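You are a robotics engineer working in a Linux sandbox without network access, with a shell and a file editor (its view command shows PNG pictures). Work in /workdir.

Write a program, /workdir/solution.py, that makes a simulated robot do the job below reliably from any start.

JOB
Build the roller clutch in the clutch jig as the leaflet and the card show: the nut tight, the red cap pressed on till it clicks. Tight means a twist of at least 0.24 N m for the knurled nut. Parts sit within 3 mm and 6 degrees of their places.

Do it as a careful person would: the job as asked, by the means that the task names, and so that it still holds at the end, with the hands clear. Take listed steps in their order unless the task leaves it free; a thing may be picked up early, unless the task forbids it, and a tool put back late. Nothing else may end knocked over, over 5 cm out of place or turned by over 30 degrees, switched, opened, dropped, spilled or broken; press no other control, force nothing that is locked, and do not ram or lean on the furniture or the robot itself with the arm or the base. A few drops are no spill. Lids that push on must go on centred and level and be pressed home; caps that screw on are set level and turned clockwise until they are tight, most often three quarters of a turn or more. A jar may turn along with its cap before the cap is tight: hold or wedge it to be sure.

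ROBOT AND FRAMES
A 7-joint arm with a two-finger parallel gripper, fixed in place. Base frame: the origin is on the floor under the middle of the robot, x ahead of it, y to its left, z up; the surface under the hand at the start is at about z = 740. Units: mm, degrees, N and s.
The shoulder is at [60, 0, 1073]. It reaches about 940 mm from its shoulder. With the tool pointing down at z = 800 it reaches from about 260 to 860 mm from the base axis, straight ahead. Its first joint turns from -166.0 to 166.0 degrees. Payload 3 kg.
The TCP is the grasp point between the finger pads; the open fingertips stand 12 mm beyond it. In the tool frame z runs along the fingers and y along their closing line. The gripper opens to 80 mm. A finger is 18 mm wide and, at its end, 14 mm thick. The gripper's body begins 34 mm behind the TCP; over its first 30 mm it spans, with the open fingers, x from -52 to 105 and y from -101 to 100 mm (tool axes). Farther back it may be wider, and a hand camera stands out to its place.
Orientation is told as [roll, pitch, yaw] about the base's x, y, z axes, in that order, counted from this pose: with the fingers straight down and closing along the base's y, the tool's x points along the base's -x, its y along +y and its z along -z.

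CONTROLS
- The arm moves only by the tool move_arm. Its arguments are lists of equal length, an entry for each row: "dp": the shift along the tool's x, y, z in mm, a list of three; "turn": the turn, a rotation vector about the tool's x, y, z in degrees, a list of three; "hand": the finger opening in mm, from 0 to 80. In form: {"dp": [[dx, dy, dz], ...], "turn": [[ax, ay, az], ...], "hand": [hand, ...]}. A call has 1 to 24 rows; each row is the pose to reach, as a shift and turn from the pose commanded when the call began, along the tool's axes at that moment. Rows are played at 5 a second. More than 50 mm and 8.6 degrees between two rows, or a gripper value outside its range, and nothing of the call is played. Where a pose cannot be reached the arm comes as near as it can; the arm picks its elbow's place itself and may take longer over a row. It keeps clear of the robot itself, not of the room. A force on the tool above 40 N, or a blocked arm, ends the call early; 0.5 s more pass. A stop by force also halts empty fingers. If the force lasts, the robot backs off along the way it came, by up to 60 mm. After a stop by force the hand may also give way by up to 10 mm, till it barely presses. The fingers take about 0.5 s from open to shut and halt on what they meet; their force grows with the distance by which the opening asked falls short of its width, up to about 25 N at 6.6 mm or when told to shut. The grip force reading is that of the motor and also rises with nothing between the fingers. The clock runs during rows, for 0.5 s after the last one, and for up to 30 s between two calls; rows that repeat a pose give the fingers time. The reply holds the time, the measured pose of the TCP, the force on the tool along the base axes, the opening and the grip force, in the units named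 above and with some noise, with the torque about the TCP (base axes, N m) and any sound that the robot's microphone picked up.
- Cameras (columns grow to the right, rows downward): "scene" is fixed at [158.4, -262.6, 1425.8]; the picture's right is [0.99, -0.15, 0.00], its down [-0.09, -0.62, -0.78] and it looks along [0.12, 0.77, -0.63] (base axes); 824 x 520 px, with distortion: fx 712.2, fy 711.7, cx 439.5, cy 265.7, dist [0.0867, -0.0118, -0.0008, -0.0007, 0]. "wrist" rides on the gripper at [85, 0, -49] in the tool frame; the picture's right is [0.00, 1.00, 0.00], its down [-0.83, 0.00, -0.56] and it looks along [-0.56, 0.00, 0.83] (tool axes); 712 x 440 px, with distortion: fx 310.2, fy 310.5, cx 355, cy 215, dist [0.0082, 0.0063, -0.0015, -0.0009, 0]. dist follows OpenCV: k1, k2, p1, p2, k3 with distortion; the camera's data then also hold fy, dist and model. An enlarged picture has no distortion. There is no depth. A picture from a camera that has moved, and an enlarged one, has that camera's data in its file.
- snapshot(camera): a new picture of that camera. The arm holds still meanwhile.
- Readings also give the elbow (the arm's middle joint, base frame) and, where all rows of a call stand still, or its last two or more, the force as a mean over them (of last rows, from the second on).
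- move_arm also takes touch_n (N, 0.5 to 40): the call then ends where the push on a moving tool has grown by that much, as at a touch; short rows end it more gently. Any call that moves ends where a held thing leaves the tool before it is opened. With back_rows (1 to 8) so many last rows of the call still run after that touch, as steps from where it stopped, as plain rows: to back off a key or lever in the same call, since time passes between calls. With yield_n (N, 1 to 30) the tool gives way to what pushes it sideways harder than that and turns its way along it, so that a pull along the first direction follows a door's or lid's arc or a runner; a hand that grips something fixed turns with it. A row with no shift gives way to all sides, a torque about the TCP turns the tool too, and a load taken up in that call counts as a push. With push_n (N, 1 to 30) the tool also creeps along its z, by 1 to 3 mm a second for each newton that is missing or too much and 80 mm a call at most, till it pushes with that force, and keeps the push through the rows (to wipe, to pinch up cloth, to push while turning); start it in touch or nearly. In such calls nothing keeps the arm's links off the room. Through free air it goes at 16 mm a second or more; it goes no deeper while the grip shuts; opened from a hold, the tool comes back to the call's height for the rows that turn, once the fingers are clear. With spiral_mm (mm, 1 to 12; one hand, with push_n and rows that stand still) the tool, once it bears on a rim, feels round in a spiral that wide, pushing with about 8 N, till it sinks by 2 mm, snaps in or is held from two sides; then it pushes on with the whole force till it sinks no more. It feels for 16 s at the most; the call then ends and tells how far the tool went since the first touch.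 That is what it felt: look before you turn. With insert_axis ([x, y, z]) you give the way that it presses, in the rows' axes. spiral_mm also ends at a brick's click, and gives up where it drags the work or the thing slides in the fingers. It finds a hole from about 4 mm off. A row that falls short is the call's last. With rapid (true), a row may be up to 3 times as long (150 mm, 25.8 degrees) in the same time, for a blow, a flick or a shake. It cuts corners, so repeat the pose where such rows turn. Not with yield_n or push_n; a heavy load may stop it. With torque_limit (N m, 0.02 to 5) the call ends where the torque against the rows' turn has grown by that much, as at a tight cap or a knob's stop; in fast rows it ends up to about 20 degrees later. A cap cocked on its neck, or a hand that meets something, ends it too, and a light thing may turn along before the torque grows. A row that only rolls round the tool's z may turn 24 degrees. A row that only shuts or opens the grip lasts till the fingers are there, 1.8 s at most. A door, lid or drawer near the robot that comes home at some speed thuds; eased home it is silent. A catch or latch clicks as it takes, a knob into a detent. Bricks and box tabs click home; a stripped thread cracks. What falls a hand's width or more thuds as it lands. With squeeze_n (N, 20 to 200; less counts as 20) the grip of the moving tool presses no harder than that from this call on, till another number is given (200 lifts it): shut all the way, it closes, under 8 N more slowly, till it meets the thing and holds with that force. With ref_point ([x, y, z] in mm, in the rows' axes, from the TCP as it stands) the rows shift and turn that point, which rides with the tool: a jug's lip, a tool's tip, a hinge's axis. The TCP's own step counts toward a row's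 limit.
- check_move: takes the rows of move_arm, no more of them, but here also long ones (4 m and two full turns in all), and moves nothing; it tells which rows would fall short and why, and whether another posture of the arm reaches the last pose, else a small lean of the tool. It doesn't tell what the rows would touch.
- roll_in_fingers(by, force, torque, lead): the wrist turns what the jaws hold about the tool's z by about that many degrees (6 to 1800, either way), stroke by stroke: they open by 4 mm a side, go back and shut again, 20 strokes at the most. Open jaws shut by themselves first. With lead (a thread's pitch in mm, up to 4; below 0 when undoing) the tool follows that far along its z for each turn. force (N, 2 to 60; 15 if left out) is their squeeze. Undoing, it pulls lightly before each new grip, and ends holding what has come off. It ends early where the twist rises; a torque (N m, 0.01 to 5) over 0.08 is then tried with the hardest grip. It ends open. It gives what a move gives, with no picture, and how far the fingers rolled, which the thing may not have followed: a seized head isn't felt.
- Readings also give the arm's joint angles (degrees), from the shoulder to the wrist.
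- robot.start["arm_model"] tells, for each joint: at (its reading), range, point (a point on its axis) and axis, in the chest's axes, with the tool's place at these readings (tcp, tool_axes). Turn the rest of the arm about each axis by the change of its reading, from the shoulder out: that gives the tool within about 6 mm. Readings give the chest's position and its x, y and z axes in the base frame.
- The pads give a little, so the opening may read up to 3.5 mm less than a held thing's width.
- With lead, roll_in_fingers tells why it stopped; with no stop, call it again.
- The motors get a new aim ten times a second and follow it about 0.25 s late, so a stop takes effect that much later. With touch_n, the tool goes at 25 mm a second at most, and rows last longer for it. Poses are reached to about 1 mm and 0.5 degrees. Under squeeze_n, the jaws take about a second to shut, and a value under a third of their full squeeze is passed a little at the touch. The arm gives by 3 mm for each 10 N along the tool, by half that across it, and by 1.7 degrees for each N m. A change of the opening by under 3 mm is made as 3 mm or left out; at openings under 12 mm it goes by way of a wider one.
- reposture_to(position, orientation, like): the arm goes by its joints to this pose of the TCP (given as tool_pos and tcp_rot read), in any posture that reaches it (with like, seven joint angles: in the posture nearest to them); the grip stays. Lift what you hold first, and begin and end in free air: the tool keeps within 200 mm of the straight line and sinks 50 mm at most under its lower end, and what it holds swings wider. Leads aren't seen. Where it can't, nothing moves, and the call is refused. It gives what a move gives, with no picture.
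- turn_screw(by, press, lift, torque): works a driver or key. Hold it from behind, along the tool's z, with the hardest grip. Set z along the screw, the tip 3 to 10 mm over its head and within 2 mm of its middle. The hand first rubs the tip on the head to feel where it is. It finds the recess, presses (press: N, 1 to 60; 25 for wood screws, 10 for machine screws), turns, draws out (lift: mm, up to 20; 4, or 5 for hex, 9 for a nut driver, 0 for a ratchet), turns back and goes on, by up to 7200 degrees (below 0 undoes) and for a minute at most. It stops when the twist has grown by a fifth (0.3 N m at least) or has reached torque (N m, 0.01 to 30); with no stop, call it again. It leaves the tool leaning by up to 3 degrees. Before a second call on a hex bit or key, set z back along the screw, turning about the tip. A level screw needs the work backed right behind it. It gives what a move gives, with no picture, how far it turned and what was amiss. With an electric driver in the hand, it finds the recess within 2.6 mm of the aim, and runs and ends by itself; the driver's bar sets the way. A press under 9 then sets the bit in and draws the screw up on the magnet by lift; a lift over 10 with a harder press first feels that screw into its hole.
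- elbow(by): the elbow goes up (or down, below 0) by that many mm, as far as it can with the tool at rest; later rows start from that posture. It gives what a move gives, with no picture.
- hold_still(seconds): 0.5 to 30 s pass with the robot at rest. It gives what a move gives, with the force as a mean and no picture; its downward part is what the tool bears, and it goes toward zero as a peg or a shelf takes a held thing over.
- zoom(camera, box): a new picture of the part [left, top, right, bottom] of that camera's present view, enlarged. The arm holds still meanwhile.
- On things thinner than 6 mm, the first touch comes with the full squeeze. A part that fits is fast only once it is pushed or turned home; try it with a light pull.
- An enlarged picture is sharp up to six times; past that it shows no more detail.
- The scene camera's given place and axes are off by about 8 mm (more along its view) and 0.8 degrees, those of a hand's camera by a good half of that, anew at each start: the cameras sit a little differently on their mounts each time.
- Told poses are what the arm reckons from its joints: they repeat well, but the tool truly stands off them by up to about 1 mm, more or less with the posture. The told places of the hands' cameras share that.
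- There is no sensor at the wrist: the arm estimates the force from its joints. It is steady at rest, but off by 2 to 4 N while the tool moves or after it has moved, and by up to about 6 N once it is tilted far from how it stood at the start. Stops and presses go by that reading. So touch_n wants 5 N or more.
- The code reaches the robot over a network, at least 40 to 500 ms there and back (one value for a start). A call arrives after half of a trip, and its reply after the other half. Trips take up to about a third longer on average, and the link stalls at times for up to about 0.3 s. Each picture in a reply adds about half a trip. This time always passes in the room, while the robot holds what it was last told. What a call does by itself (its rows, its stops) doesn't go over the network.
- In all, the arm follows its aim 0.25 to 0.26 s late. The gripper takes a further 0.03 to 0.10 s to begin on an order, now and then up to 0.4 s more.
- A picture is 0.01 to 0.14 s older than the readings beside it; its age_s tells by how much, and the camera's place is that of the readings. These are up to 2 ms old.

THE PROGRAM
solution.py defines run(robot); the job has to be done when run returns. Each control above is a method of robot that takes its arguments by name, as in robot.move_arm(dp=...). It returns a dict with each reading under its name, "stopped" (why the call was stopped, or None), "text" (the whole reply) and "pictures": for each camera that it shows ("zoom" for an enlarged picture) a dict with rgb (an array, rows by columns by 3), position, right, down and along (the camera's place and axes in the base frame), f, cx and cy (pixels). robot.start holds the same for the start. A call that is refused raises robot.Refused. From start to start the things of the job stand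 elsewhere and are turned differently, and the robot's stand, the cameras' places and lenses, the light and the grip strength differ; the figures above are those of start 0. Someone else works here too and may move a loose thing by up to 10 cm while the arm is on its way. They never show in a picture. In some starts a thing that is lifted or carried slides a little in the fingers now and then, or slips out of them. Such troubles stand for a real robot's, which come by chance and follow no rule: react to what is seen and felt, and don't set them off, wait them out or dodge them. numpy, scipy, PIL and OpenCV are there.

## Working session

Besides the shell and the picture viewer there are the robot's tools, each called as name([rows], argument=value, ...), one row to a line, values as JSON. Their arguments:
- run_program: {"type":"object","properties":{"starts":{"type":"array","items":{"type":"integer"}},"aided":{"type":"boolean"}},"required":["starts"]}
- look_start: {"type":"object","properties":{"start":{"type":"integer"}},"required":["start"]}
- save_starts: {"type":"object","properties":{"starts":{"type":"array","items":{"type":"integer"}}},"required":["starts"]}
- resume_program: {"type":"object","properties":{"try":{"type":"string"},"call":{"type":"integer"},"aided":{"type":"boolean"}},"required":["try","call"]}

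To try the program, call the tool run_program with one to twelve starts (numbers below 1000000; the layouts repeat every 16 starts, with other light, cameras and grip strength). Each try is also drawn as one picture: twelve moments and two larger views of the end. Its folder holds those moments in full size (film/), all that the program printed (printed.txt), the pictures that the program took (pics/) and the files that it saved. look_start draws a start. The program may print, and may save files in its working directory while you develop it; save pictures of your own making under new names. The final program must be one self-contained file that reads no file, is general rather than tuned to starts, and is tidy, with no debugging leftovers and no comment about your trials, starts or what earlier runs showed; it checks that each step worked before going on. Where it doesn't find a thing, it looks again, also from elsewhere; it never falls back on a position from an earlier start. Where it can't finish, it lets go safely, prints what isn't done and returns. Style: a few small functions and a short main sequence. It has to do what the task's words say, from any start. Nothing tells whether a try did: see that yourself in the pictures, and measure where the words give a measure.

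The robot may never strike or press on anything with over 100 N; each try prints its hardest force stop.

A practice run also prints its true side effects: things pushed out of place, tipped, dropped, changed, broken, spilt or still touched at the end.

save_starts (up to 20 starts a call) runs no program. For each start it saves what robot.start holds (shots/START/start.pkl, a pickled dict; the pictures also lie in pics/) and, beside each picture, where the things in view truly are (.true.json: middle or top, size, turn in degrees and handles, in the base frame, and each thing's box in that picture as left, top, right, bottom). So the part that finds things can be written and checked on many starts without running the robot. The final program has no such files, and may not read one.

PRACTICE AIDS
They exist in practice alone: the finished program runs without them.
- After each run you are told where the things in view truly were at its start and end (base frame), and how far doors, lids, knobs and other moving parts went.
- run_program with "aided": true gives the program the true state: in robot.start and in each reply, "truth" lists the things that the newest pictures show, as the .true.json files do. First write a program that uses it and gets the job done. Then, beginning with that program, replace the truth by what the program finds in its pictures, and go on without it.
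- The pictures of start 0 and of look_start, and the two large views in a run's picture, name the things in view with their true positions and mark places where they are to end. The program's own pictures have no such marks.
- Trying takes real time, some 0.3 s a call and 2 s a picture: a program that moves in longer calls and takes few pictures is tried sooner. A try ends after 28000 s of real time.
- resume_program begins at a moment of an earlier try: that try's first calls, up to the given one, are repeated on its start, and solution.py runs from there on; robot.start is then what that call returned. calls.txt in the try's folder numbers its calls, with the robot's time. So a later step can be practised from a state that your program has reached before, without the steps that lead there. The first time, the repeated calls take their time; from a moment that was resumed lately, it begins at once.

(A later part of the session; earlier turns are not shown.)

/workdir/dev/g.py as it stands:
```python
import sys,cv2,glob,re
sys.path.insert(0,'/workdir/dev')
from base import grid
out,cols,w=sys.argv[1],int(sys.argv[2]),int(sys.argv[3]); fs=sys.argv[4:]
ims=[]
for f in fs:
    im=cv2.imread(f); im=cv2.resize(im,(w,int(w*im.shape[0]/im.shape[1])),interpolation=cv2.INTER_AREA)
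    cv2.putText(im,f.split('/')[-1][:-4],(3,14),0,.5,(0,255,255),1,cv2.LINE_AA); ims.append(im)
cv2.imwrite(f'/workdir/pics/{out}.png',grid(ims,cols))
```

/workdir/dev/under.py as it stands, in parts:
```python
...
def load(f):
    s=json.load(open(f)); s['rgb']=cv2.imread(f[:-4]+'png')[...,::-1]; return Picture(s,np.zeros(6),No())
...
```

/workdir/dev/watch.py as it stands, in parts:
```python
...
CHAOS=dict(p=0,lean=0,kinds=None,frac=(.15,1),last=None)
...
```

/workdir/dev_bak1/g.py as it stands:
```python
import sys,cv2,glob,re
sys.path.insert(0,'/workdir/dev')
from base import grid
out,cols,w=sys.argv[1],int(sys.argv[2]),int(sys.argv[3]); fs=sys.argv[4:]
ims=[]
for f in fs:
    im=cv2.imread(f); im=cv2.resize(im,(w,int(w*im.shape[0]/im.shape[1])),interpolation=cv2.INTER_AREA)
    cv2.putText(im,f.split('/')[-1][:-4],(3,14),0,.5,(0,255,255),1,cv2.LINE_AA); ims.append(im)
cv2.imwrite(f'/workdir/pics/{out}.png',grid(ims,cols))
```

View /workdir/pics/a.png

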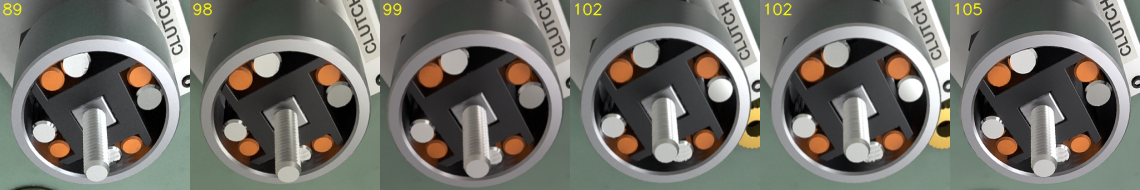

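run_program(starts=[106,107,108,109,110,111,112,113,114,115,116,117])

```text
start 106: the program ran to its end; ended at 804 s after 355 calls; force stops 0; side effects: none; picture: runs/064_start106/film.png
truly, at the start (base frame, mm): clutch shaft middle [234.0, 563.0, 780.0], turned 50.0 degrees; bronze bush middle [87.0, 471.0, 744.0], turned -4.0 degrees; clutch drum middle [238.0, 768.0, 755.0], turned 31.0 degrees; cam star middle [97.0, 583.0, 750.0], turned -146.0 degrees; rubber spring middle [503.0, 567.0, 750.0], turned 156.0 degrees; steel roller middle [493.0, 402.0, 750.0], turned -93.0 degrees; rubber spring middle [452.0, 520.0, 750.0], turned -127.0 degrees; steel roller middle [403.0, 479.0, 750.0], turned -159.0 degrees; rubber spring middle [146.0, 526.0, 750.0], turned -15.0 degrees; steel roller middle [283.0, 371.0, 750.0], turned 45.0 degrees; rubber spring middle [531.0, 330.0, 750.0], turned 169.0 degrees; steel roller middle [429.0, 419.0, 750.0], turned 127.0 degrees; clutch cover middle [220.0, 414.0, 746.0], turned -93.0 degrees; knurled nut middle [450.0, 305.0, 745.0], turned -19.0 degrees; thread cap middle [570.0, 450.0, 747.0], turned -29.0 degrees
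truly, at the end (base frame, mm): clutch drum middle [338.0, 515.0, 788.0], turned -45.0 degrees; clutch cover middle [338.0, 514.0, 805.0], turned -110.0 degrees; knurled nut middle [338.0, 514.0, 817.0], turned -18.0 degrees; thread cap middle [338.0, 514.0, 831.0], turned -15.0 degrees; clutch leaflet middle [549.0, 706.0, 873.0], turned -47.0 degrees
The clutch is built: the nut is tight and the cap has clicked.

start 107: the program ran to its end; ended at 793 s after 344 calls; force stops 0; side effects: none; picture: runs/064_start107/film.png
truly, at the start (base frame, mm): clutch shaft middle [328.0, 695.0, 780.0], turned 13.0 degrees; bronze bush middle [50.0, 710.0, 744.0], turned 72.0 degrees; clutch drum middle [169.0, 780.0, 755.0], turned 32.0 degrees; cam star middle [191.0, 378.0, 750.0], turned 133.0 degrees; rubber spring middle [95.0, 540.0, 750.0], turned -22.0 degrees; steel roller middle [395.0, 582.0, 750.0], turned -120.0 degrees; rubber spring middle [432.0, 445.0, 750.0], turned 38.0 degrees; steel roller middle [399.0, 509.0, 750.0], turned 133.0 degrees; rubber spring middle [311.0, 636.0, 750.0], turned -143.0 degrees; steel roller middle [381.0, 622.0, 750.0], turned 169.0 degrees; rubber spring middle [442.0, 331.0, 750.0], turned 120.0 degrees; steel roller middle [504.0, 508.0, 750.0], turned -134.0 degrees; clutch cover middle [183.0, 600.0, 746.0], turned -66.0 degrees; knurled nut middle [161.0, 467.0, 745.0], turned 134.0 degrees; thread cap middle [533.0, 406.0, 747.0], turned -135.0 degrees
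truly, at the end (base frame, mm): clutch drum middle [301.0, 550.0, 788.0], turned -28.0 degrees; clutch cover middle [302.0, 549.0, 805.0], turned -112.0 degrees; knurled nut middle [302.0, 549.0, 817.0], turned 106.0 degrees; thread cap middle [302.0, 550.0, 832.0], turned -120.0 degrees; clutch leaflet middle [518.0, 768.0, 873.0], turned -44.0 degrees
The clutch is built: the nut is tight and the cap has clicked.

start 108: the program ran to its end; ended at 1046 s after 451 calls; force stops 0; side effects: none; picture: runs/064_start108/film.png
truly, at the start (base frame, mm): clutch shaft middle [235.0, 407.0, 780.0], turned -110.0 degrees; bronze bush middle [56.0, 729.0, 744.0], turned 167.0 degrees; clutch drum middle [359.0, 725.0, 755.0], turned -129.0 degrees; cam star middle [140.0, 614.0, 750.0], turned -137.0 degrees; rubber spring middle [438.0, 601.0, 750.0], turned -101.0 degrees; steel roller middle [316.0, 484.0, 750.0], turned 26.0 degrees; rubber spring middle [387.0, 475.0, 750.0], turned 65.0 degrees; steel roller middle [403.0, 243.0, 750.0], turned 81.0 degrees; rubber spring middle [498.0, 467.0, 750.0], turned 67.0 degrees; steel roller middle [317.0, 659.0, 750.0], turned 27.0 degrees; rubber spring middle [384.0, 407.0, 750.0], turned 171.0 degrees; steel roller middle [449.0, 677.0, 750.0], turned -159.0 degrees; clutch cover middle [558.0, 525.0, 746.0], turned 20.0 degrees; knurled nut middle [361.0, 343.0, 745.0], turned -152.0 degrees; thread cap middle [256.0, 500.0, 747.0], turned -96.0 degrees
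truly, at the end (base frame, mm): clutch drum middle [373.0, 550.0, 788.0], turned 82.0 degrees; steel roller middle [389.0, 526.0, 788.0], turned 71.0 degrees; clutch cover middle [373.0, 550.0, 805.0], turned 34.0 degrees; knurled nut middle [373.0, 549.0, 817.0], turned -152.0 degrees; thread cap middle [373.0, 550.0, 832.0], turned -110.0 degrees; clutch leaflet middle [625.0, 732.0, 873.0], turned -50.0 degrees
The clutch is built: the nut is tight and the cap has clicked.

start 109: the program ran to its end; ended at 832 s after 356 calls; force stops 0; side effects: none; picture: runs/064_start109/film.png
truly, at the start (base frame, mm): clutch shaft middle [345.0, 543.0, 780.0], turned -56.0 degrees; bronze bush middle [6.0, 590.0, 744.0], turned 52.0 degrees; clutch drum middle [115.0, 688.0, 755.0], turned -91.0 degrees; cam star middle [225.0, 807.0, 750.0], turned -37.0 degrees; rubber spring middle [107.0, 485.0, 750.0], turned -123.0 degrees; steel roller middle [462.0, 591.0, 750.0], turned -96.0 degrees; rubber spring middle [86.0, 561.0, 750.0], turned -19.0 degrees; steel roller middle [143.0, 557.0, 750.0], turned -178.0 degrees; rubber spring middle [445.0, 538.0, 750.0], turned 60.0 degrees; steel roller middle [291.0, 651.0, 750.0], turned -72.0 degrees; rubber spring middle [498.0, 463.0, 750.0], turned 89.0 degrees; steel roller middle [244.0, 666.0, 750.0], turned 156.0 degrees; clutch cover middle [361.0, 332.0, 746.0], turned 12.0 degrees; knurled nut middle [533.0, 581.0, 745.0], turned 60.0 degrees; thread cap middle [189.0, 441.0, 747.0], turned 48.0 degrees
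truly, at the end (base frame, mm): clutch drum middle [266.0, 585.0, 788.0], turned -107.0 degrees; clutch cover middle [266.0, 585.0, 805.0], turned 41.0 degrees; knurled nut middle [267.0, 585.0, 817.0], turned 76.0 degrees; thread cap middle [267.0, 585.0, 831.0], turned 49.0 degrees; clutch leaflet middle [542.0, 770.0, 873.0], turned -43.0 degrees; clutch card middle [156.0, 978.0, 829.0], turned -48.0 degrees
The clutch is built: the nut is tight and the cap has clicked.

start 110: the program ran to its end; ended at 761 s after 375 calls; force stops 0; side effects: none; picture: runs/064_start110/film.png
truly, at the start (base frame, mm): clutch shaft middle [33.0, 653.0, 780.0], turned -35.0 degrees; bronze bush middle [101.0, 527.0, 744.0], turned 139.0 degrees; clutch drum middle [269.0, 332.0, 755.0], turned -128.0 degrees; cam star middle [189.0, 606.0, 750.0], turned 63.0 degrees; rubber spring middle [446.0, 231.0, 750.0], turned -134.0 degrees; steel roller middle [357.0, 265.0, 750.0], turned -32.0 degrees; rubber spring middle [294.0, 253.0, 750.0], turned 116.0 degrees; steel roller middle [356.0, 631.0, 750.0], turned 94.0 degrees; rubber spring middle [382.0, 592.0, 750.0], turned -73.0 degrees; steel roller middle [366.0, 373.0, 750.0], turned -53.0 degrees; rubber spring middle [372.0, 538.0, 750.0], turned -148.0 degrees; steel roller middle [485.0, 332.0, 750.0], turned -152.0 degrees; clutch cover middle [410.0, 429.0, 746.0], turned 42.0 degrees; knurled nut middle [512.0, 467.0, 745.0], turned 63.0 degrees; thread cap middle [298.0, 205.0, 747.0], turned -85.0 degrees; grey plug middle [-155.0, 677.0, 747.0], turned -45.0 degrees
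truly, at the end (base frame, mm): clutch drum middle [302.0, 479.0, 788.0], turned -128.0 degrees; clutch cover middle [302.0, 479.0, 805.0], turned 86.0 degrees; knurled nut middle [302.0, 479.0, 817.0], turned 64.0 degrees; thread cap middle [302.0, 479.0, 832.0], turned -68.0 degrees; clutch leaflet middle [552.0, 658.0, 873.0], turned -49.0 degrees; clutch card middle [339.0, 895.0, 829.0], turned -53.0 degrees
The clutch is built: the nut is tight and the cap has clicked.

start 111: the program ran to its end; ended at 951 s after 422 calls; force stops 0; side effects: none; picture: runs/064_start111/film.png
truly, at the start (base frame, mm): clutch shaft middle [161.0, 517.0, 780.0], turned 57.0 degrees; bronze bush middle [270.0, 322.0, 744.0], turned 154.0 degrees; clutch drum middle [102.0, 752.0, 755.0], turned 83.0 degrees; cam star middle [18.0, 610.0, 750.0], turned 156.0 degrees; rubber spring middle [383.0, 385.0, 750.0], turned 54.0 degrees; steel roller middle [390.0, 718.0, 750.0], turned -171.0 degrees; rubber spring middle [208.0, 548.0, 750.0], turned 70.0 degrees; steel roller middle [480.0, 279.0, 750.0], turned -31.0 degrees; rubber spring middle [355.0, 476.0, 750.0], turned 168.0 degrees; steel roller middle [140.0, 412.0, 750.0], turned 158.0 degrees; rubber spring middle [450.0, 568.0, 750.0], turned 97.0 degrees; steel roller middle [215.0, 492.0, 750.0], turned -133.0 degrees; clutch cover middle [480.0, 413.0, 746.0], turned -165.0 degrees; knurled nut middle [385.0, 446.0, 745.0], turned -51.0 degrees; thread cap middle [571.0, 485.0, 747.0], turned 25.0 degrees
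truly, at the end (base frame, mm): clutch drum middle [302.0, 550.0, 788.0], turned -22.0 degrees; cam star middle [302.0, 550.0, 789.0], turned 134.0 degrees; clutch cover middle [302.0, 550.0, 805.0], turned -152.0 degrees; knurled nut middle [302.0, 549.0, 817.0], turned -78.0 degrees; thread cap middle [302.0, 549.0, 831.0], turned 39.0 degrees; clutch leaflet middle [556.0, 740.0, 873.0], turned -45.0 degrees; clutch card middle [235.0, 877.0, 829.0], turned -51.0 degrees
The clutch is built: the nut is tight and the cap has clicked.

start 112: the program ran to its end; ended at 820 s after 350 calls; force stops 0; side effects: none; picture: runs/064_start112/film.png
truly, at the start (base frame, mm): clutch shaft middle [299.0, 643.0, 780.0], turned -70.0 degrees; bronze bush middle [333.0, 444.0, 744.0], turned -131.0 degrees; clutch drum middle [83.0, 576.0, 755.0], turned 132.0 degrees; cam star middle [72.0, 732.0, 750.0], turned 7.0 degrees; rubber spring middle [373.0, 621.0, 750.0], turned 81.0 degrees; steel roller middle [361.0, 397.0, 750.0], turned -53.0 degrees; rubber spring middle [51.0, 445.0, 750.0], turned -104.0 degrees; steel roller middle [412.0, 373.0, 750.0], turned -90.0 degrees; rubber spring middle [336.0, 261.0, 750.0], turned -22.0 degrees; steel roller middle [397.0, 194.0, 750.0], turned -89.0 degrees; rubber spring middle [397.0, 243.0, 750.0], turned -163.0 degrees; steel roller middle [212.0, 370.0, 750.0], turned 84.0 degrees; clutch cover middle [474.0, 435.0, 746.0], turned 82.0 degrees; knurled nut middle [219.0, 427.0, 745.0], turned 121.0 degrees; thread cap middle [391.0, 539.0, 747.0], turned -135.0 degrees; clutch leaflet middle [508.0, 720.0, 873.0], turned -49.0 degrees
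truly, at the end (base frame, mm): clutch drum middle [266.0, 514.0, 788.0], turned 116.0 degrees; steel roller middle [243.0, 498.0, 788.0], turned 69.0 degrees; clutch cover middle [267.0, 514.0, 805.0], turned 112.0 degrees; knurled nut middle [267.0, 514.0, 817.0], turned 124.0 degrees; thread cap middle [267.0, 514.0, 832.0], turned -119.0 degrees; clutch leaflet middle [508.0, 720.0, 873.0], turned -49.0 degrees; clutch card middle [176.0, 831.0, 829.0], turned -45.0 degrees
The clutch is built: the nut is tight and the cap has clicked.

start 113: the program ran to its end; ended at 723 s after 346 calls; force stops 0; side effects: none; picture: runs/064_start113/film.png
truly, at the start (base frame, mm): clutch shaft middle [236.0, 447.0, 780.0], turned -157.0 degrees; bronze bush middle [396.0, 637.0, 744.0], turned 156.0 degrees; clutch drum middle [-33.0, 764.0, 755.0], turned 92.0 degrees; cam star middle [176.0, 714.0, 750.0], turned -96.0 degrees; rubber spring middle [362.0, 540.0, 750.0], turned 96.0 degrees; steel roller middle [325.0, 350.0, 750.0], turned -110.0 degrees; rubber spring middle [270.0, 341.0, 750.0], turned 122.0 degrees; steel roller middle [545.0, 369.0, 750.0], turned 52.0 degrees; rubber spring middle [259.0, 685.0, 750.0], turned 52.0 degrees; steel roller middle [338.0, 401.0, 750.0], turned 125.0 degrees; rubber spring middle [206.0, 368.0, 750.0], turned -75.0 degrees; steel roller middle [416.0, 432.0, 750.0], turned 169.0 degrees; clutch cover middle [94.0, 597.0, 746.0], turned 177.0 degrees; knurled nut middle [279.0, 738.0, 745.0], turned 6.0 degrees; thread cap middle [333.0, 477.0, 747.0], turned -159.0 degrees
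truly, at the end (base frame, mm): clutch drum middle [267.0, 585.0, 788.0], turned 75.0 degrees; rubber spring middle [292.0, 570.0, 788.0], turned 35.0 degrees; clutch cover middle [266.0, 585.0, 805.0], turned 160.0 degrees; knurled nut middle [267.0, 585.0, 817.0], turned 7.0 degrees; thread cap middle [267.0, 585.0, 831.0], turned -159.0 degrees; clutch leaflet middle [477.0, 793.0, 873.0], turned -46.0 degrees; clutch card middle [171.0, 950.0, 829.0], turned -53.0 degrees
The clutch is built: the nut is tight and the cap has clicked.

start 114: the program ran to its end; ended at 801 s after 381 calls; force stops 0; side effects: none; picture: runs/064_start114/film.png
truly, at the start (base frame, mm): clutch shaft middle [643.0, -72.0, 780.0], turned 18.0 degrees; bronze bush middle [578.0, -310.0, 744.0], turned 37.0 degrees; clutch drum middle [519.0, -174.0, 755.0], turned 79.0 degrees; cam star middle [326.0, -238.0, 750.0], turned -141.0 degrees; rubber spring middle [378.0, -116.0, 750.0], turned 49.0 degrees; steel roller middle [363.0, -399.0, 750.0], turned -160.0 degrees; rubber spring middle [396.0, -156.0, 750.0], turned -32.0 degrees; steel roller middle [375.0, -296.0, 750.0], turned 97.0 degrees; rubber spring middle [213.0, -369.0, 750.0], turned 37.0 degrees; steel roller middle [510.0, -389.0, 750.0], turned 15.0 degrees; rubber spring middle [192.0, -345.0, 750.0], turned 19.0 degrees; steel roller middle [251.0, -443.0, 750.0], turned 50.0 degrees; clutch cover middle [398.0, -537.0, 746.0], turned 141.0 degrees; knurled nut middle [160.0, -377.0, 745.0], turned 130.0 degrees; thread cap middle [423.0, -87.0, 747.0], turned -63.0 degrees; grey plug middle [641.0, 120.0, 747.0], turned -135.0 degrees
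truly, at the end (base frame, mm): clutch drum middle [444.0, -337.0, 788.0], turned 62.0 degrees; cam star middle [444.0, -337.0, 789.0], turned -137.0 degrees; clutch cover middle [444.0, -337.0, 805.0], turned 154.0 degrees; knurled nut middle [443.0, -337.0, 817.0], turned 147.0 degrees; thread cap middle [443.0, -337.0, 831.0], turned -81.0 degrees; clutch leaflet middle [618.0, -613.0, 873.0], turned -131.0 degrees; clutch card middle [754.0, -275.0, 829.0], turned -168.0 degrees
The clutch is built: the nut is tight and the cap has clicked.

start 115: the program ran to its end; ended at 817 s after 357 calls; force stops 0; side effects: none; picture: runs/064_start115/film.png
truly, at the start (base frame, mm): clutch shaft middle [372.0, 602.0, 780.0], turned -137.0 degrees; bronze bush middle [314.0, 341.0, 744.0], turned -142.0 degrees; clutch drum middle [121.0, 685.0, 755.0], turned -24.0 degrees; cam star middle [161.0, 531.0, 750.0], turned -45.0 degrees; rubber spring middle [453.0, 416.0, 750.0], turned 24.0 degrees; steel roller middle [505.0, 156.0, 750.0], turned 65.0 degrees; rubber spring middle [373.0, 377.0, 750.0], turned 81.0 degrees; steel roller middle [513.0, 635.0, 750.0], turned -180.0 degrees; rubber spring middle [291.0, 487.0, 750.0], turned 99.0 degrees; steel roller middle [351.0, 452.0, 750.0], turned 33.0 degrees; rubber spring middle [309.0, 446.0, 750.0], turned -149.0 degrees; steel roller middle [624.0, 450.0, 750.0], turned -104.0 degrees; clutch cover middle [546.0, 309.0, 746.0], turned -76.0 degrees; knurled nut middle [675.0, 422.0, 745.0], turned -139.0 degrees; thread cap middle [495.0, 452.0, 747.0], turned 138.0 degrees
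truly, at the end (base frame, mm): clutch drum middle [407.0, 514.0, 788.0], turned -55.0 degrees; clutch cover middle [408.0, 514.0, 805.0], turned -47.0 degrees; knurled nut middle [408.0, 514.0, 817.0], turned -119.0 degrees; thread cap middle [408.0, 514.0, 831.0], turned 93.0 degrees; clutch leaflet middle [698.0, 686.0, 873.0], turned -46.0 degrees; clutch card middle [325.0, 862.0, 829.0], turned -28.0 degrees
The clutch is built: the nut is tight and the cap has clicked.

start 116: the program ran to its end; ended at 796 s after 350 calls; force stops 0; side effects: none; picture: runs/064_start116/film.png
truly, at the start (base frame, mm): clutch shaft middle [697.0, -43.0, 780.0], turned -44.0 degrees; bronze bush middle [526.0, 226.0, 744.0], turned 53.0 degrees; clutch drum middle [523.0, 418.0, 755.0], turned -8.0 degrees; cam star middle [370.0, 395.0, 750.0], turned -150.0 degrees; rubber spring middle [665.0, -164.0, 750.0], turned 109.0 degrees; steel roller middle [656.0, 113.0, 750.0], turned 167.0 degrees; rubber spring middle [458.0, 95.0, 750.0], turned 134.0 degrees; steel roller middle [364.0, -85.0, 750.0], turned 135.0 degrees; rubber spring middle [741.0, 115.0, 750.0], turned 14.0 degrees; steel roller middle [666.0, 279.0, 750.0], turned 46.0 degrees; rubber spring middle [653.0, 39.0, 750.0], turned -67.0 degrees; steel roller middle [532.0, -122.0, 750.0], turned 55.0 degrees; clutch cover middle [453.0, 5.0, 746.0], turned -85.0 degrees; knurled nut middle [473.0, 314.0, 745.0], turned -106.0 degrees; thread cap middle [543.0, 319.0, 747.0], turned -65.0 degrees; clutch leaflet middle [872.0, 110.0, 873.0], turned -88.0 degrees
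truly, at the end (base frame, mm): clutch drum middle [552.0, 125.0, 788.0], turned -38.0 degrees; clutch cover middle [552.0, 125.0, 805.0], turned -72.0 degrees; knurled nut middle [552.0, 125.0, 817.0], turned -136.0 degrees; thread cap middle [552.0, 125.0, 831.0], turned -84.0 degrees; clutch leaflet middle [872.0, 110.0, 873.0], turned -88.0 degrees; clutch card middle [793.0, 457.0, 829.0], turned -108.0 degrees
The clutch is built: the nut is tight and the cap has clicked.

start 117: the program ran to its end; ended at 1055 s after 477 calls; force stops 0; side effects: none; picture: runs/064_start117/film.png
truly, at the start (base frame, mm): clutch shaft middle [593.0, 390.0, 780.0], turned 99.0 degrees; bronze bush middle [654.0, 275.0, 744.0], turned 104.0 degrees; clutch drum middle [537.0, 488.0, 755.0], turned 75.0 degrees; cam star middle [384.0, 427.0, 750.0], turned -62.0 degrees; rubber spring middle [444.0, 340.0, 750.0], turned -88.0 degrees; steel roller middle [535.0, 162.0, 750.0], turned 61.0 degrees; rubber spring middle [417.0, 132.0, 750.0], turned -144.0 degrees; steel roller middle [535.0, 65.0, 750.0], turned -32.0 degrees; rubber spring middle [511.0, 286.0, 750.0], turned 96.0 degrees; steel roller middle [418.0, 16.0, 750.0], turned 117.0 degrees; rubber spring middle [363.0, 185.0, 750.0], turned -56.0 degrees; steel roller middle [505.0, 350.0, 750.0], turned -180.0 degrees; clutch cover middle [616.0, 11.0, 746.0], turned 135.0 degrees; knurled nut middle [479.0, 151.0, 745.0], turned 168.0 degrees; thread cap middle [576.0, 273.0, 747.0], turned 41.0 degrees; clutch leaflet middle [805.0, 209.0, 873.0], turned -92.0 degrees
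truly, at the end (base frame, mm): clutch shaft middle [502.0, 225.0, 790.0], turned 90.0 degrees; clutch drum middle [503.0, 225.0, 788.0], turned 47.0 degrees; cam star middle [502.0, 226.0, 789.0], turned -90.0 degrees; rubber spring middle [355.0, 259.0, 746.0], turned -46.0 degrees; steel roller middle [535.0, 162.0, 750.0], turned 61.0 degrees; rubber spring middle [417.0, 132.0, 750.0], turned -144.0 degrees; steel roller middle [535.0, 65.0, 750.0], turned -32.0 degrees; steel roller middle [418.0, 16.0, 750.0], turned 117.0 degrees; steel roller middle [505.0, 350.0, 750.0], turned -180.0 degrees; clutch cover middle [616.0, 11.0, 746.0], turned 135.0 degrees; knurled nut middle [479.0, 151.0, 745.0], turned 168.0 degrees; thread cap middle [576.0, 273.0, 747.0], turned 41.0 degrees
Not done: the rubber spring does not go in. Not built in: rubber spring, rubber spring, rubber spring, steel roller, steel roller, steel roller, steel roller, clutch cover, knurled nut, thread cap.
```

```bash
cd /workdir; P=runs/064_start117/pics; ls $P/*.png | xargs -n1 basename | tr '\n' ' ' | sed 's/.png//g; s/_zoom/z/g; s/_wrist/w/g' | cut -c250-; echo; awk '$1>150{printf "%s", substr($4,1,1)} $1>150&&$1%20==0{printf " [%s] ",$1}' runs/064_start117/calls.txt
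```

```text
 130z 137z 138z 144z 148z 150z 156z 157z 163z 167z 169z 172w 173z 175z 176z 177z 178z 179z 180z 183z 187z 192z 208w 209z 210z 211z 212z 213z 216z 220z 225z 240w 241z 242z 243z 244z 245z 251z 254z 259z 273w 274z 275z 277z 278z 279z 285z 288z 293z 307w 308z 309z 310z 311z 312z 319z 322z 327z 341w 342z 343z 344z 345z 346z 353z 356z 360z 374w 375z 376z 377z 378z 379z 382z 386z 390z 404w 405z 406z 407z 408z 409z 415z 418z 424z 438w 439z 440z 441z 442z 443z 449z 452z 456z 470w 471z 472z 473z 474z 475z 481z 484z 489z 502w 503z 505z 506z 507z 508z 511z 514z 519z 

mzcmzccmmz [160] cmmmmcmmmmmmmszzzzzc [180] mzcmzccmmzcmmmmcmmmm [200] mmszzzzzmmrcmzcmzcmm [220] zcmmmmcmmmmmmszzzzzm [240] mrcmzcmzcmmzcmmmmcmm [260] mmmmszzzzzmmrcmzcmzc [280] cmmzcmmmmcmmmmmmszzz [300] zzmmrcmzcmzcmmzcmmmm [320] cmmmmmmszzzzzcmzcmzc [340] mmzcmmmmcmmmmmmszzzz [360] zmmrcmzcmzccmmzcmmmm [380] cmmmmmmszzzzzmmrcmzc [400] mzcmmzcmmmmcmmmmmmsz [420] zzzzmmrcmzcmzcmmzcmm [440] mmcmmmmmmszzzzzcmzcm [460] zccmmzcmmmmcmmmmm
```

View /workdir/runs/064_start117/film.png

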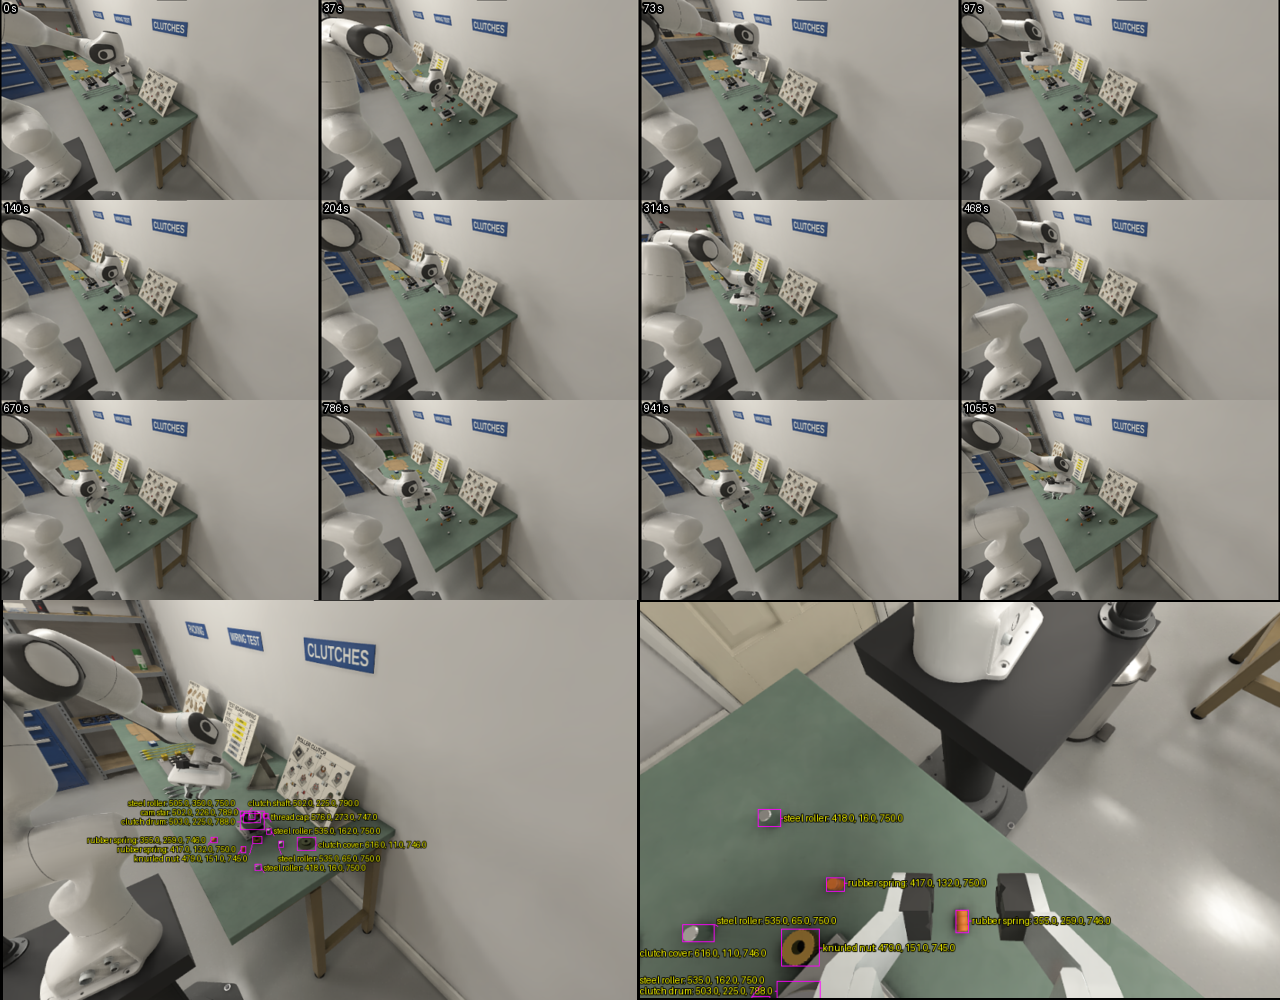

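```bash
cd /workdir; P=runs/064_start117/pics; python3 dev/g.py a 6 200 $(for n in 167 169 183 216 251 285 319 353 382 415 449 481 ; do echo $P/${n}_zoom.png; done); python3 - <<'E'
import json,numpy as np
for n in (169,183,216,251,285,319,353,382,415,449,481,511):
    s=json.load(open(f'/workdir/runs/064_start117/pics/{n}_zoom.json'))
    d=np.array(s['along'])+np.array(s['right'])*(356-s['cx'])/s['f']+np.array(s['down'])*(220-s['cy'])/s['f']
    p=np.array(s['position'])+d*(747-s['position'][2])/d[2]
    print(n,p[:2].round(),'right heading',round(np.degrees(np.arctan2(s['right'][1],s['right'][0]))),end=' | ')
E
ls runs/064_start117/film; sed -n '162,203p' runs/064_start117/calls.txt | awk '{printf "%s %s %s; ",$1,$2,substr($4,1,4)}'
```

```text
169 [442. 340.] right heading 165 | 183 [465. 424.] right heading 136 | 216 [348. 262.] right heading 132 | 251 [352. 259.] right heading 131 | 285 [354. 260.] right heading 131 | 319 [355. 259.] right heading 131 | 353 [348. 265.] right heading 132 | 382 [353. 259.] right heading 131 | 415 [357. 261.] right heading 131 | 449 [352. 259.] right heading 131 | 481 [348. 264.] right heading 132 | 511 [354. 258.] right heading 131 | 00_0s.png
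01_37s.png
02_73s.png
03_97s.png
04_140s.png
05_204s.png
06_314s.png
07_468s.png
08_670s.png
09_786s.png
10_941s.png
11_1055s.png
162 299.5 move; 163 300.7 move; 164 302.1 move; 165 303.2 move; 166 303.7 chec; 167 308.5 move; 168 309.5 move; 169 310.9 move; 170 312.1 move; 171 313.6 move; 172 315.4 move; 173 318.0 move; 174 318.1 snap; 175 319.1 zoom; 176 320.7 zoom; 177 321.8 zoom; 178 322.8 zoom; 179 324.0 zoom; 180 324.9 chec; 181 328.5 move; 182 328.6 zoom; 183 328.7 chec; 184 333.2 move; 185 333.2 zoom; 186 333.4 chec; 187 333.4 chec; 188 338.0 move; 189 340.0 move; 190 340.1 zoom; 191 369.4 chec; 192 372.2 move; 193 373.4 move; 194 374.6 move; 195 376.1 move; 196 376.6 chec; 197 382.1 move; 198 383.3 move; 199 384.5 move; 200 386.1 move; 201 387.8 move; 202 390.4 move; 203 390.5 snap; 
```

View /workdir/pics/a.png

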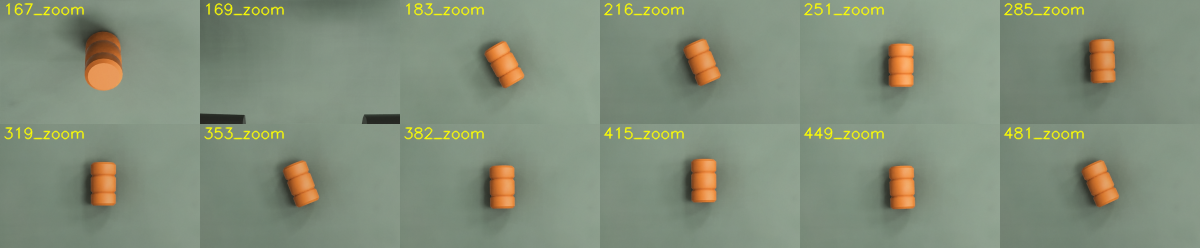

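```bash
cd /workdir; cat > solution.py <<'E'
import sys; sys.path.insert(0,'/workdir/dev')
from watch import run, CHAOS
CHAOS['calls']=250
E
```

```text
(no output)
```

run_program(starts=[117], aided=true)

```text
start 117: the program ran to its end; ended at 445 s after 260 calls; force stops 0; side effects: none; picture: runs/065_start117/film.png
truly, at the start (base frame, mm): clutch shaft middle [593.0, 390.0, 780.0], turned 99.0 degrees; bronze bush middle [654.0, 275.0, 744.0], turned 104.0 degrees; clutch drum middle [537.0, 488.0, 755.0], turned 75.0 degrees; cam star middle [384.0, 427.0, 750.0], turned -62.0 degrees; rubber spring middle [444.0, 340.0, 750.0], turned -88.0 degrees; steel roller middle [535.0, 162.0, 750.0], turned 61.0 degrees; rubber spring middle [417.0, 132.0, 750.0], turned -144.0 degrees; steel roller middle [535.0, 65.0, 750.0], turned -32.0 degrees; rubber spring middle [511.0, 286.0, 750.0], turned 96.0 degrees; steel roller middle [418.0, 16.0, 750.0], turned 117.0 degrees; rubber spring middle [363.0, 185.0, 750.0], turned -56.0 degrees; steel roller middle [505.0, 350.0, 750.0], turned -180.0 degrees; clutch cover middle [616.0, 11.0, 746.0], turned 135.0 degrees; knurled nut middle [479.0, 151.0, 745.0], turned 168.0 degrees; thread cap middle [576.0, 273.0, 747.0], turned 41.0 degrees; clutch leaflet middle [805.0, 209.0, 873.0], turned -92.0 degrees
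truly, at the end (base frame, mm): clutch shaft middle [502.0, 225.0, 790.0], turned 90.0 degrees; clutch drum middle [504.0, 225.0, 788.0], turned 60.0 degrees; cam star middle [503.0, 225.0, 789.0], turned -90.0 degrees; rubber spring middle [444.0, 340.0, 750.0], turned -88.0 degrees; steel roller middle [535.0, 162.0, 750.0], turned 61.0 degrees; rubber spring middle [417.0, 132.0, 750.0], turned -144.0 degrees; steel roller middle [535.0, 65.0, 750.0], turned -32.0 degrees; rubber spring middle [511.0, 286.0, 750.0], turned 96.0 degrees; steel roller middle [418.0, 16.0, 750.0], turned 117.0 degrees; rubber spring middle [354.0, 258.0, 746.0], turned 133.0 degrees; steel roller middle [505.0, 350.0, 750.0], turned -180.0 degrees; clutch cover middle [616.0, 11.0, 746.0], turned 135.0 degrees; knurled nut middle [479.0, 151.0, 745.0], turned 168.0 degrees; thread cap middle [576.0, 273.0, 747.0], turned 41.0 degrees
n>CHAOS.get('calls',9999) and 1/0)
                                                                           ~^~
ZeroDivisionError: division by zero
```

```bash
cd /workdir; grep -v "measure\|^  #\|IDENT" runs/065_start117/log.txt | tail -22 | cut -c1-170
```

```text
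  File "/workdir/dev/clutch.py", line 1323, in build_in
    part = bench.find(kind, near)
  File "/workdir/dev/clutch.py", line 1000, in find
    fits += filter(None, [self.locate(kind, point, span)])
                          ~~~~~~~~~~~^^^^^^^^^^^^^^^^^^^
  File "/workdir/dev/watch.py", line 63, in locate
    S['views']=[]; r=_lo(b,kind,point,span); new=[r] if r else []
                     ~~~^^^^^^^^^^^^^^^^^^^
  File "/workdir/dev/clutch.py", line 963, in locate
    part = self.look_round(kind.name, point, span, heights - heights.mean())
  File "/workdir/dev/clutch.py", line 951, in look_round
    self.arm.unwind()
    ~~~~~~~~~~~~~~~^^
  File "/workdir/dev/watch.py", line 8, in g
    r=f(*a,**k); after(r,*a,**k); return r
                 ~~~~~^^^^^^^^^^
  File "/workdir/dev/watch.py", line 51, in <lambda>
    hook(C.Arm,'unwind',lambda r,a: S['spy'].n>CHAOS.get('calls',9999) and 1/0)
                                                                           ~^~
ZeroDivisionError: division by zero

WALL 648 {'move_arm': 316, 'reposture_to': 10, 'snapshot': 14, 'zoom': 125, 'check_move': 48}
```

```bash
cd /workdir; grep "^EASIEST\|^TAKE\|^SETDOWN\|^LOCATE\|^EVENT\|^SIGHT F" runs/065_start117/log.txt | tail -19 | cut -c1-170; python3 - <<'E'
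import cv2
m=cv2.imread('/workdir/runs/065_start117/o_map.png'); cv2.imwrite('/workdir/pics/a.png',cv2.resize(m[100:600,100:600],(400,400),interpolation=cv2.INTER_AREA))
E
```

```text
TAKE True rubber spring [347.59 250.52 746.3 ] ypr [-54.13  87.79 -88.71] s0.56 held rubber spring [ 2.9  -0.    9.39] ypr [ -5.9  -67.94   5.47] s0.00
EASIEST [346.68 250.21 766.86] twist 0 lean 56 room [ 11.11 110.31 168.15] strain 0.0 cost 0.0
SETDOWN [341.16 245.4  740.31]
EASIEST [405.12 303.02 901.61] twist 0 lean 24 room [ 50.   135.98 289.53] strain 0.0 cost 0.0
EASIEST [353.16 257.4  861.31] twist -90 lean 0 room [ 50. 272. 334.] strain 1.8 cost 0.0
EASIEST [353.16 257.4  861.31] twist 90 lean 0 room [ 50.   271.66 333.66] strain 1.8 cost 0.0
LOCATE [353.2 258.7 746.4] tilt 90 s0.56 | T [354.0, 258.0, 746.0] y135.0 t90 z[738.0, 754.0]
EASIEST [345.66 251.35 756.01] twist 3 lean -22 room [  2.8  276.39 292.13] strain 3.7 cost 0.0
TAKE True rubber spring [346.01 251.7  746.42] ypr [-48.23  82.62 -92.58] s0.56 held rubber spring [3.1 0.  9.3] ypr [-18.8  -66.54  17.34] s0.00
EASIEST [346.76 250.28 766.63] twist 0 lean 56 room [ 10.88 110.31 168.06] strain 0.0 cost 0.0
SETDOWN [341.16 245.4  740.31]
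EASIEST [405.12 303.02 901.61] twist 0 lean 24 room [ 50.   135.98 289.53] strain 0.0 cost 0.0
EASIEST [353.16 257.4  861.31] twist -90 lean 0 room [ 50. 272. 334.] strain 1.8 cost 0.0
EASIEST [353.16 257.4  861.31] twist 60 lean 0 room [ 50. 256. 318.] strain 1.2 cost 4.5
LOCATE [354.2 259.2 746.6] tilt 88 s0.62 | T [355.0, 259.0, 746.0] y134.0 t90 z[738.0, 754.0]
EASIEST [346.68 251.81 756.01] twist 3 lean -22 room [  2.8  278.17 293.91] strain 3.5 cost 0.0
TAKE True rubber spring [347.03 252.16 746.27] ypr [52.04 88.3   7.62] s0.62 held rubber spring [3.02 0.   9.16] ypr [  0.65 -69.69  -0.61] s0.00
EASIEST [346.38 249.95 766.64] twist 0 lean 56 room [ 10.89 110.31 168.06] strain 0.0 cost 0.0
SETDOWN [341.16 245.4  740.31]
```

```bash
cd /workdir; grep -B4 "^SETDOWN" runs/065_start117/log.txt | grep "touch_n\|'n': 3" | cut -c1-230 | tail -6; grep -h -B14 -A16 "^SETDOWN" runs/02[5-7]*/log.txt | grep "^TAKE.*\(spring\|roller\)\|^LOCATE.*\|touch_n': 6" | cut -c1-200 | head -24
```

```text
  #153 t256.5 move_a {'n': 11, 'd': [-17.5, 0.0, 11.7], 'h': 0.0, 'touch_n': 6} -> [346.4, 250.5, 780.2] [-1.1, 55.7, 39.9] F [1.4, -1.3, 0.2] Tz -0.07 op 10.2 23.1 j3 -52.1 stopped in row 5: the force on the tool changed by as mu
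  #184 t316.0 move_a {'n': 11, 'd': [-17.4, -0.0, 11.7], 'h': 0.0, 'touch_n': 6} -> [346.0, 250.1, 780.3] [-0.5, 55.7, 40.9] F [-0.9, -0.4, 1.3] Tz -0.03 op 10.5 22.7 j3 -40.5 stopped in row 4: the force on the tool changed by as 
  #215 t372.9 move_a {'n': 11, 'd': [-17.4, -0.0, 11.7], 'h': 0.0, 'touch_n': 6} -> [346.7, 250.4, 779.8] [-1.1, 55.5, 39.9] F [1.5, 0.0, 1.7] Tz 0.03 op 10.5 22.7 j3 -40.8 stopped in row 5: the force on the tool changed by as muc
  #247 t429.3 move_a {'n': 11, 'd': [-17.4, -0.0, 11.7], 'h': 0.0, 'touch_n': 6} -> [346.4, 250.2, 780.8] [0.0, 55.6, 40.7] F [0.7, 0.7, -0.8] Tz 0.16 op 10.5 22.8 j3 -40.8 stopped in row 4: the force on the tool changed by as muc
  #374 t468.5 move_a {'n': 11, 'd': [-0.0, 0.0, 21.0], 'h': 0.0, 'touch_n': 6} -> [232.9, 419.1, 765.0] [0.0, 0.0, 68.0] F [1.6, 0.5, 2.7] Tz -0.09 op 10.3 42.9 j3 7.9 stopped in row 11: the force on 
TAKE True rubber spring [279.92 562.15 795.11] ypr [  4.11 -19.31 -27.47] s0.00 held rubber spring [ 5.51  0.   26.68] ypr [-60.97   7.92 166.05] s0.00
  #450 t599.5 move_a {'n': 11, 'd': [5.8, 0.0, 20.1], 'h': 0.0, 'touch_n': 6} -> [291.3, 358.2, 767.4] [0.1, -15.9, 57.2] F [2.6, 1.4, 3.4] Tz -0.07 op 9.9 42.8 j3 -1.1 stopped in row 11: the force on
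  #483 t655.6 move_a {'n': 11, 'd': [-0.0, -0.0, 21.0], 'h': 0.0, 'touch_n': 6} -> [292.0, 360.0, 766.0] [-0.1, -0.2, 57.4] F [3.3, 1.1, 3.2] Tz 0.01 op 10.0 42.7 j3 7.2 stopped in row 11: the force o
TAKE True rubber spring [407.9  556.71 804.57] ypr [-172.4    85.29    1.01] s0.00 held rubber spring [-15.14  -0.    16.46] ypr [  -0.19  -63.29 -179.83] s0.00
  #204 t291.8 move_a {'n': 11, 'd': [-16.9, -0.0, 12.3], 'h': 0.0, 'touch_n': 6} -> [457.6, 333.3, 762.9] [-0.3, 53.8, 39.5] F [2.0, -1.1, 5.3] Tz -0.09 op 10.4 24.1 j3 -12.8  
TAKE True steel roller [-79.9  752.61 744.76] ypr [-120.17   42.46    3.02] s0.00 held steel roller [-0.09  0.   24.92] ypr [180.   0. 180.] s0.00
  #532 t783.4 move_a {'n': 11, 'd': [0.1, 0.0, 21.0], 'h': 0.0, 'touch_n': 6} -> [273.6, 419.6, 765.0] [-0.1, 0.0, 63.4] F [1.4, -0.4, 1.4] Tz -0.02 op 12.8 23.4 j3 5.5  
LOCATE [220.1 594.2 748.2] tilt 87 s0.00 | T [357.0, 572.0, 788.0] y-69.0 t0 z[778.0, 798.0]
TAKE True steel roller [225.49 585.75 748.66] ypr [-70.57  87.02 166.85] s0.00 held steel roller [2.86 0.   6.81] ypr [  2.09 -71.09  -1.98] s0.00
  #571 t855.6 move_a {'n': 11, 'd': [-17.0, 0.0, 12.4], 'h': 0.0, 'touch_n': 6} -> [214.8, 454.0, 770.6] [0.3, 53.9, 71.4] F [1.3, -0.2, 5.8] Tz -0.08 op 13.2 24.4 j3 5.5 stopped in row 9: the force o
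  #223 t284.7 move_a {'n': 11, 'd': [0.0, 0.0, 21.0], 'h': 0.0, 'touch_n': 6} -> [232.5, 349.9, 765.0] [-0.1, 0.0, 64.0] F [1.4, -1.1, 0.8] Tz 0.14 op 10.3 41.0 j3 6.2 stopped in row 11: the force on 
  #321 t421.6 move_a {'n': 11, 'd': [2.9, -0.0, 20.8], 'h': 0.0, 'touch_n': 6} -> [231.0, 347.2, 765.7] [-0.1, -8.1, 63.8] F [0.8, -0.8, 0.5] Tz 0.21 op 10.0 41.0 j3 -10.2 stopped in row 11: the force
  #169 t237.6 move_a {'n': 11, 'd': [-0.0, 0.0, 21.0], 'h': 0.0, 'touch_n': 6} -> [231.3, 389.8, 765.2] [0.0, 0.2, 66.1] F [0.4, 0.5, 1.7] Tz 0.16 op 10.3 27.0 j3 8.4 stopped in row 11: the force on t
TAKE True steel roller [374.25 473.65 747.57] ypr [ 73.69  89.86 -43.53] s0.00 held steel roller [ 2.83 -0.    8.81] ypr [ -0.26 -68.1    0.24] s0.00
  #277 t400.5 move_a {'n': 11, 'd': [-17.4, 0.0, 11.7], 'h': 0.0, 'touch_n': 6} -> [236.8, 399.2, 771.7] [-0.3, 55.0, 65.7] F [0.7, -0.2, 0.6] Tz 0.08 op 12.4 26.9 j3 2.3 stopped in row 11: the arm wa
LOCATE [329.9 353.4 748.2] tilt 90 s0.66 | T [330.0, 353.0, 747.0] y174.0 t90 z[739.0, 755.0]
TAKE True steel roller [328.97 343.47 748.22] ypr [178.38  88.13  93.99] s0.66 held steel roller [ 2.81 -0.    8.34] ypr [  4.94 -67.8   -4.57] s0.00
  #258 t373.3 move_a {'n': 11, 'd': [-17.4, -0.0, 11.8], 'h': 0.0, 'touch_n': 6} -> [331.3, 330.6, 763.6] [-0.1, 55.9, 50.5] F [0.5, 1.7, 2.4] Tz 0.04 op 12.8 20.2 j3 -21.8  
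  #439 t822.1 move_a {'n': 11, 'd': [-16.1, 0.0, 13.5], 'h': 0.0, 'touch_n': 6} -> [332.9, 361.1, 757.6] [-0.1, 50.2, 53.0] F [0.8, -0.8, 1.1] Tz -0.1 op 18.1 21.0 j3 16.3  
  #519 t1019.1 move_a {'n': 11, 'd': [-16.6, -0.0, 13.0], 'h': 0.0, 'touch_n': 6} -> [329.9, 358.3, 759.3] [0.1, 52.0, 53.2] F [0.9, 0.7, 1.2] Tz -0.04 op 17.8 21.3 j3 -19.1  
  #440 t768.8 move_a {'n': 11, 'd': [-16.0, 0.2, 13.4], 'h': 0.0, 'touch_n': 6} -> [236.1, 427.8, 775.3] [-0.4, 49.2, 67.4] F [0.6, -3.9, 1.4] Tz -0.16 op 17.1 43.0 j3 12.6 stopped in row 4: the force
  #479 t844.7 move_a {'n': 11, 'd': [-16.0, 0.1, 13.4], 'h': 0.0, 'touch_n': 6} -> [235.8, 428.9, 775.4] [0.0, 49.8, 67.4] F [1.5, -2.7, 0.4] Tz -0.24 op 17.7 42.8 j3 21.2 stopped in row 3: the force 
TAKE True rubber spring [407.38 482.23 747.16] ypr [-133.35   89.11   -1.96] s0.62 held rubber spring [ 1.57 10.    9.88] ypr [-176.77  -74.01  -93.1 ] s0.00
```

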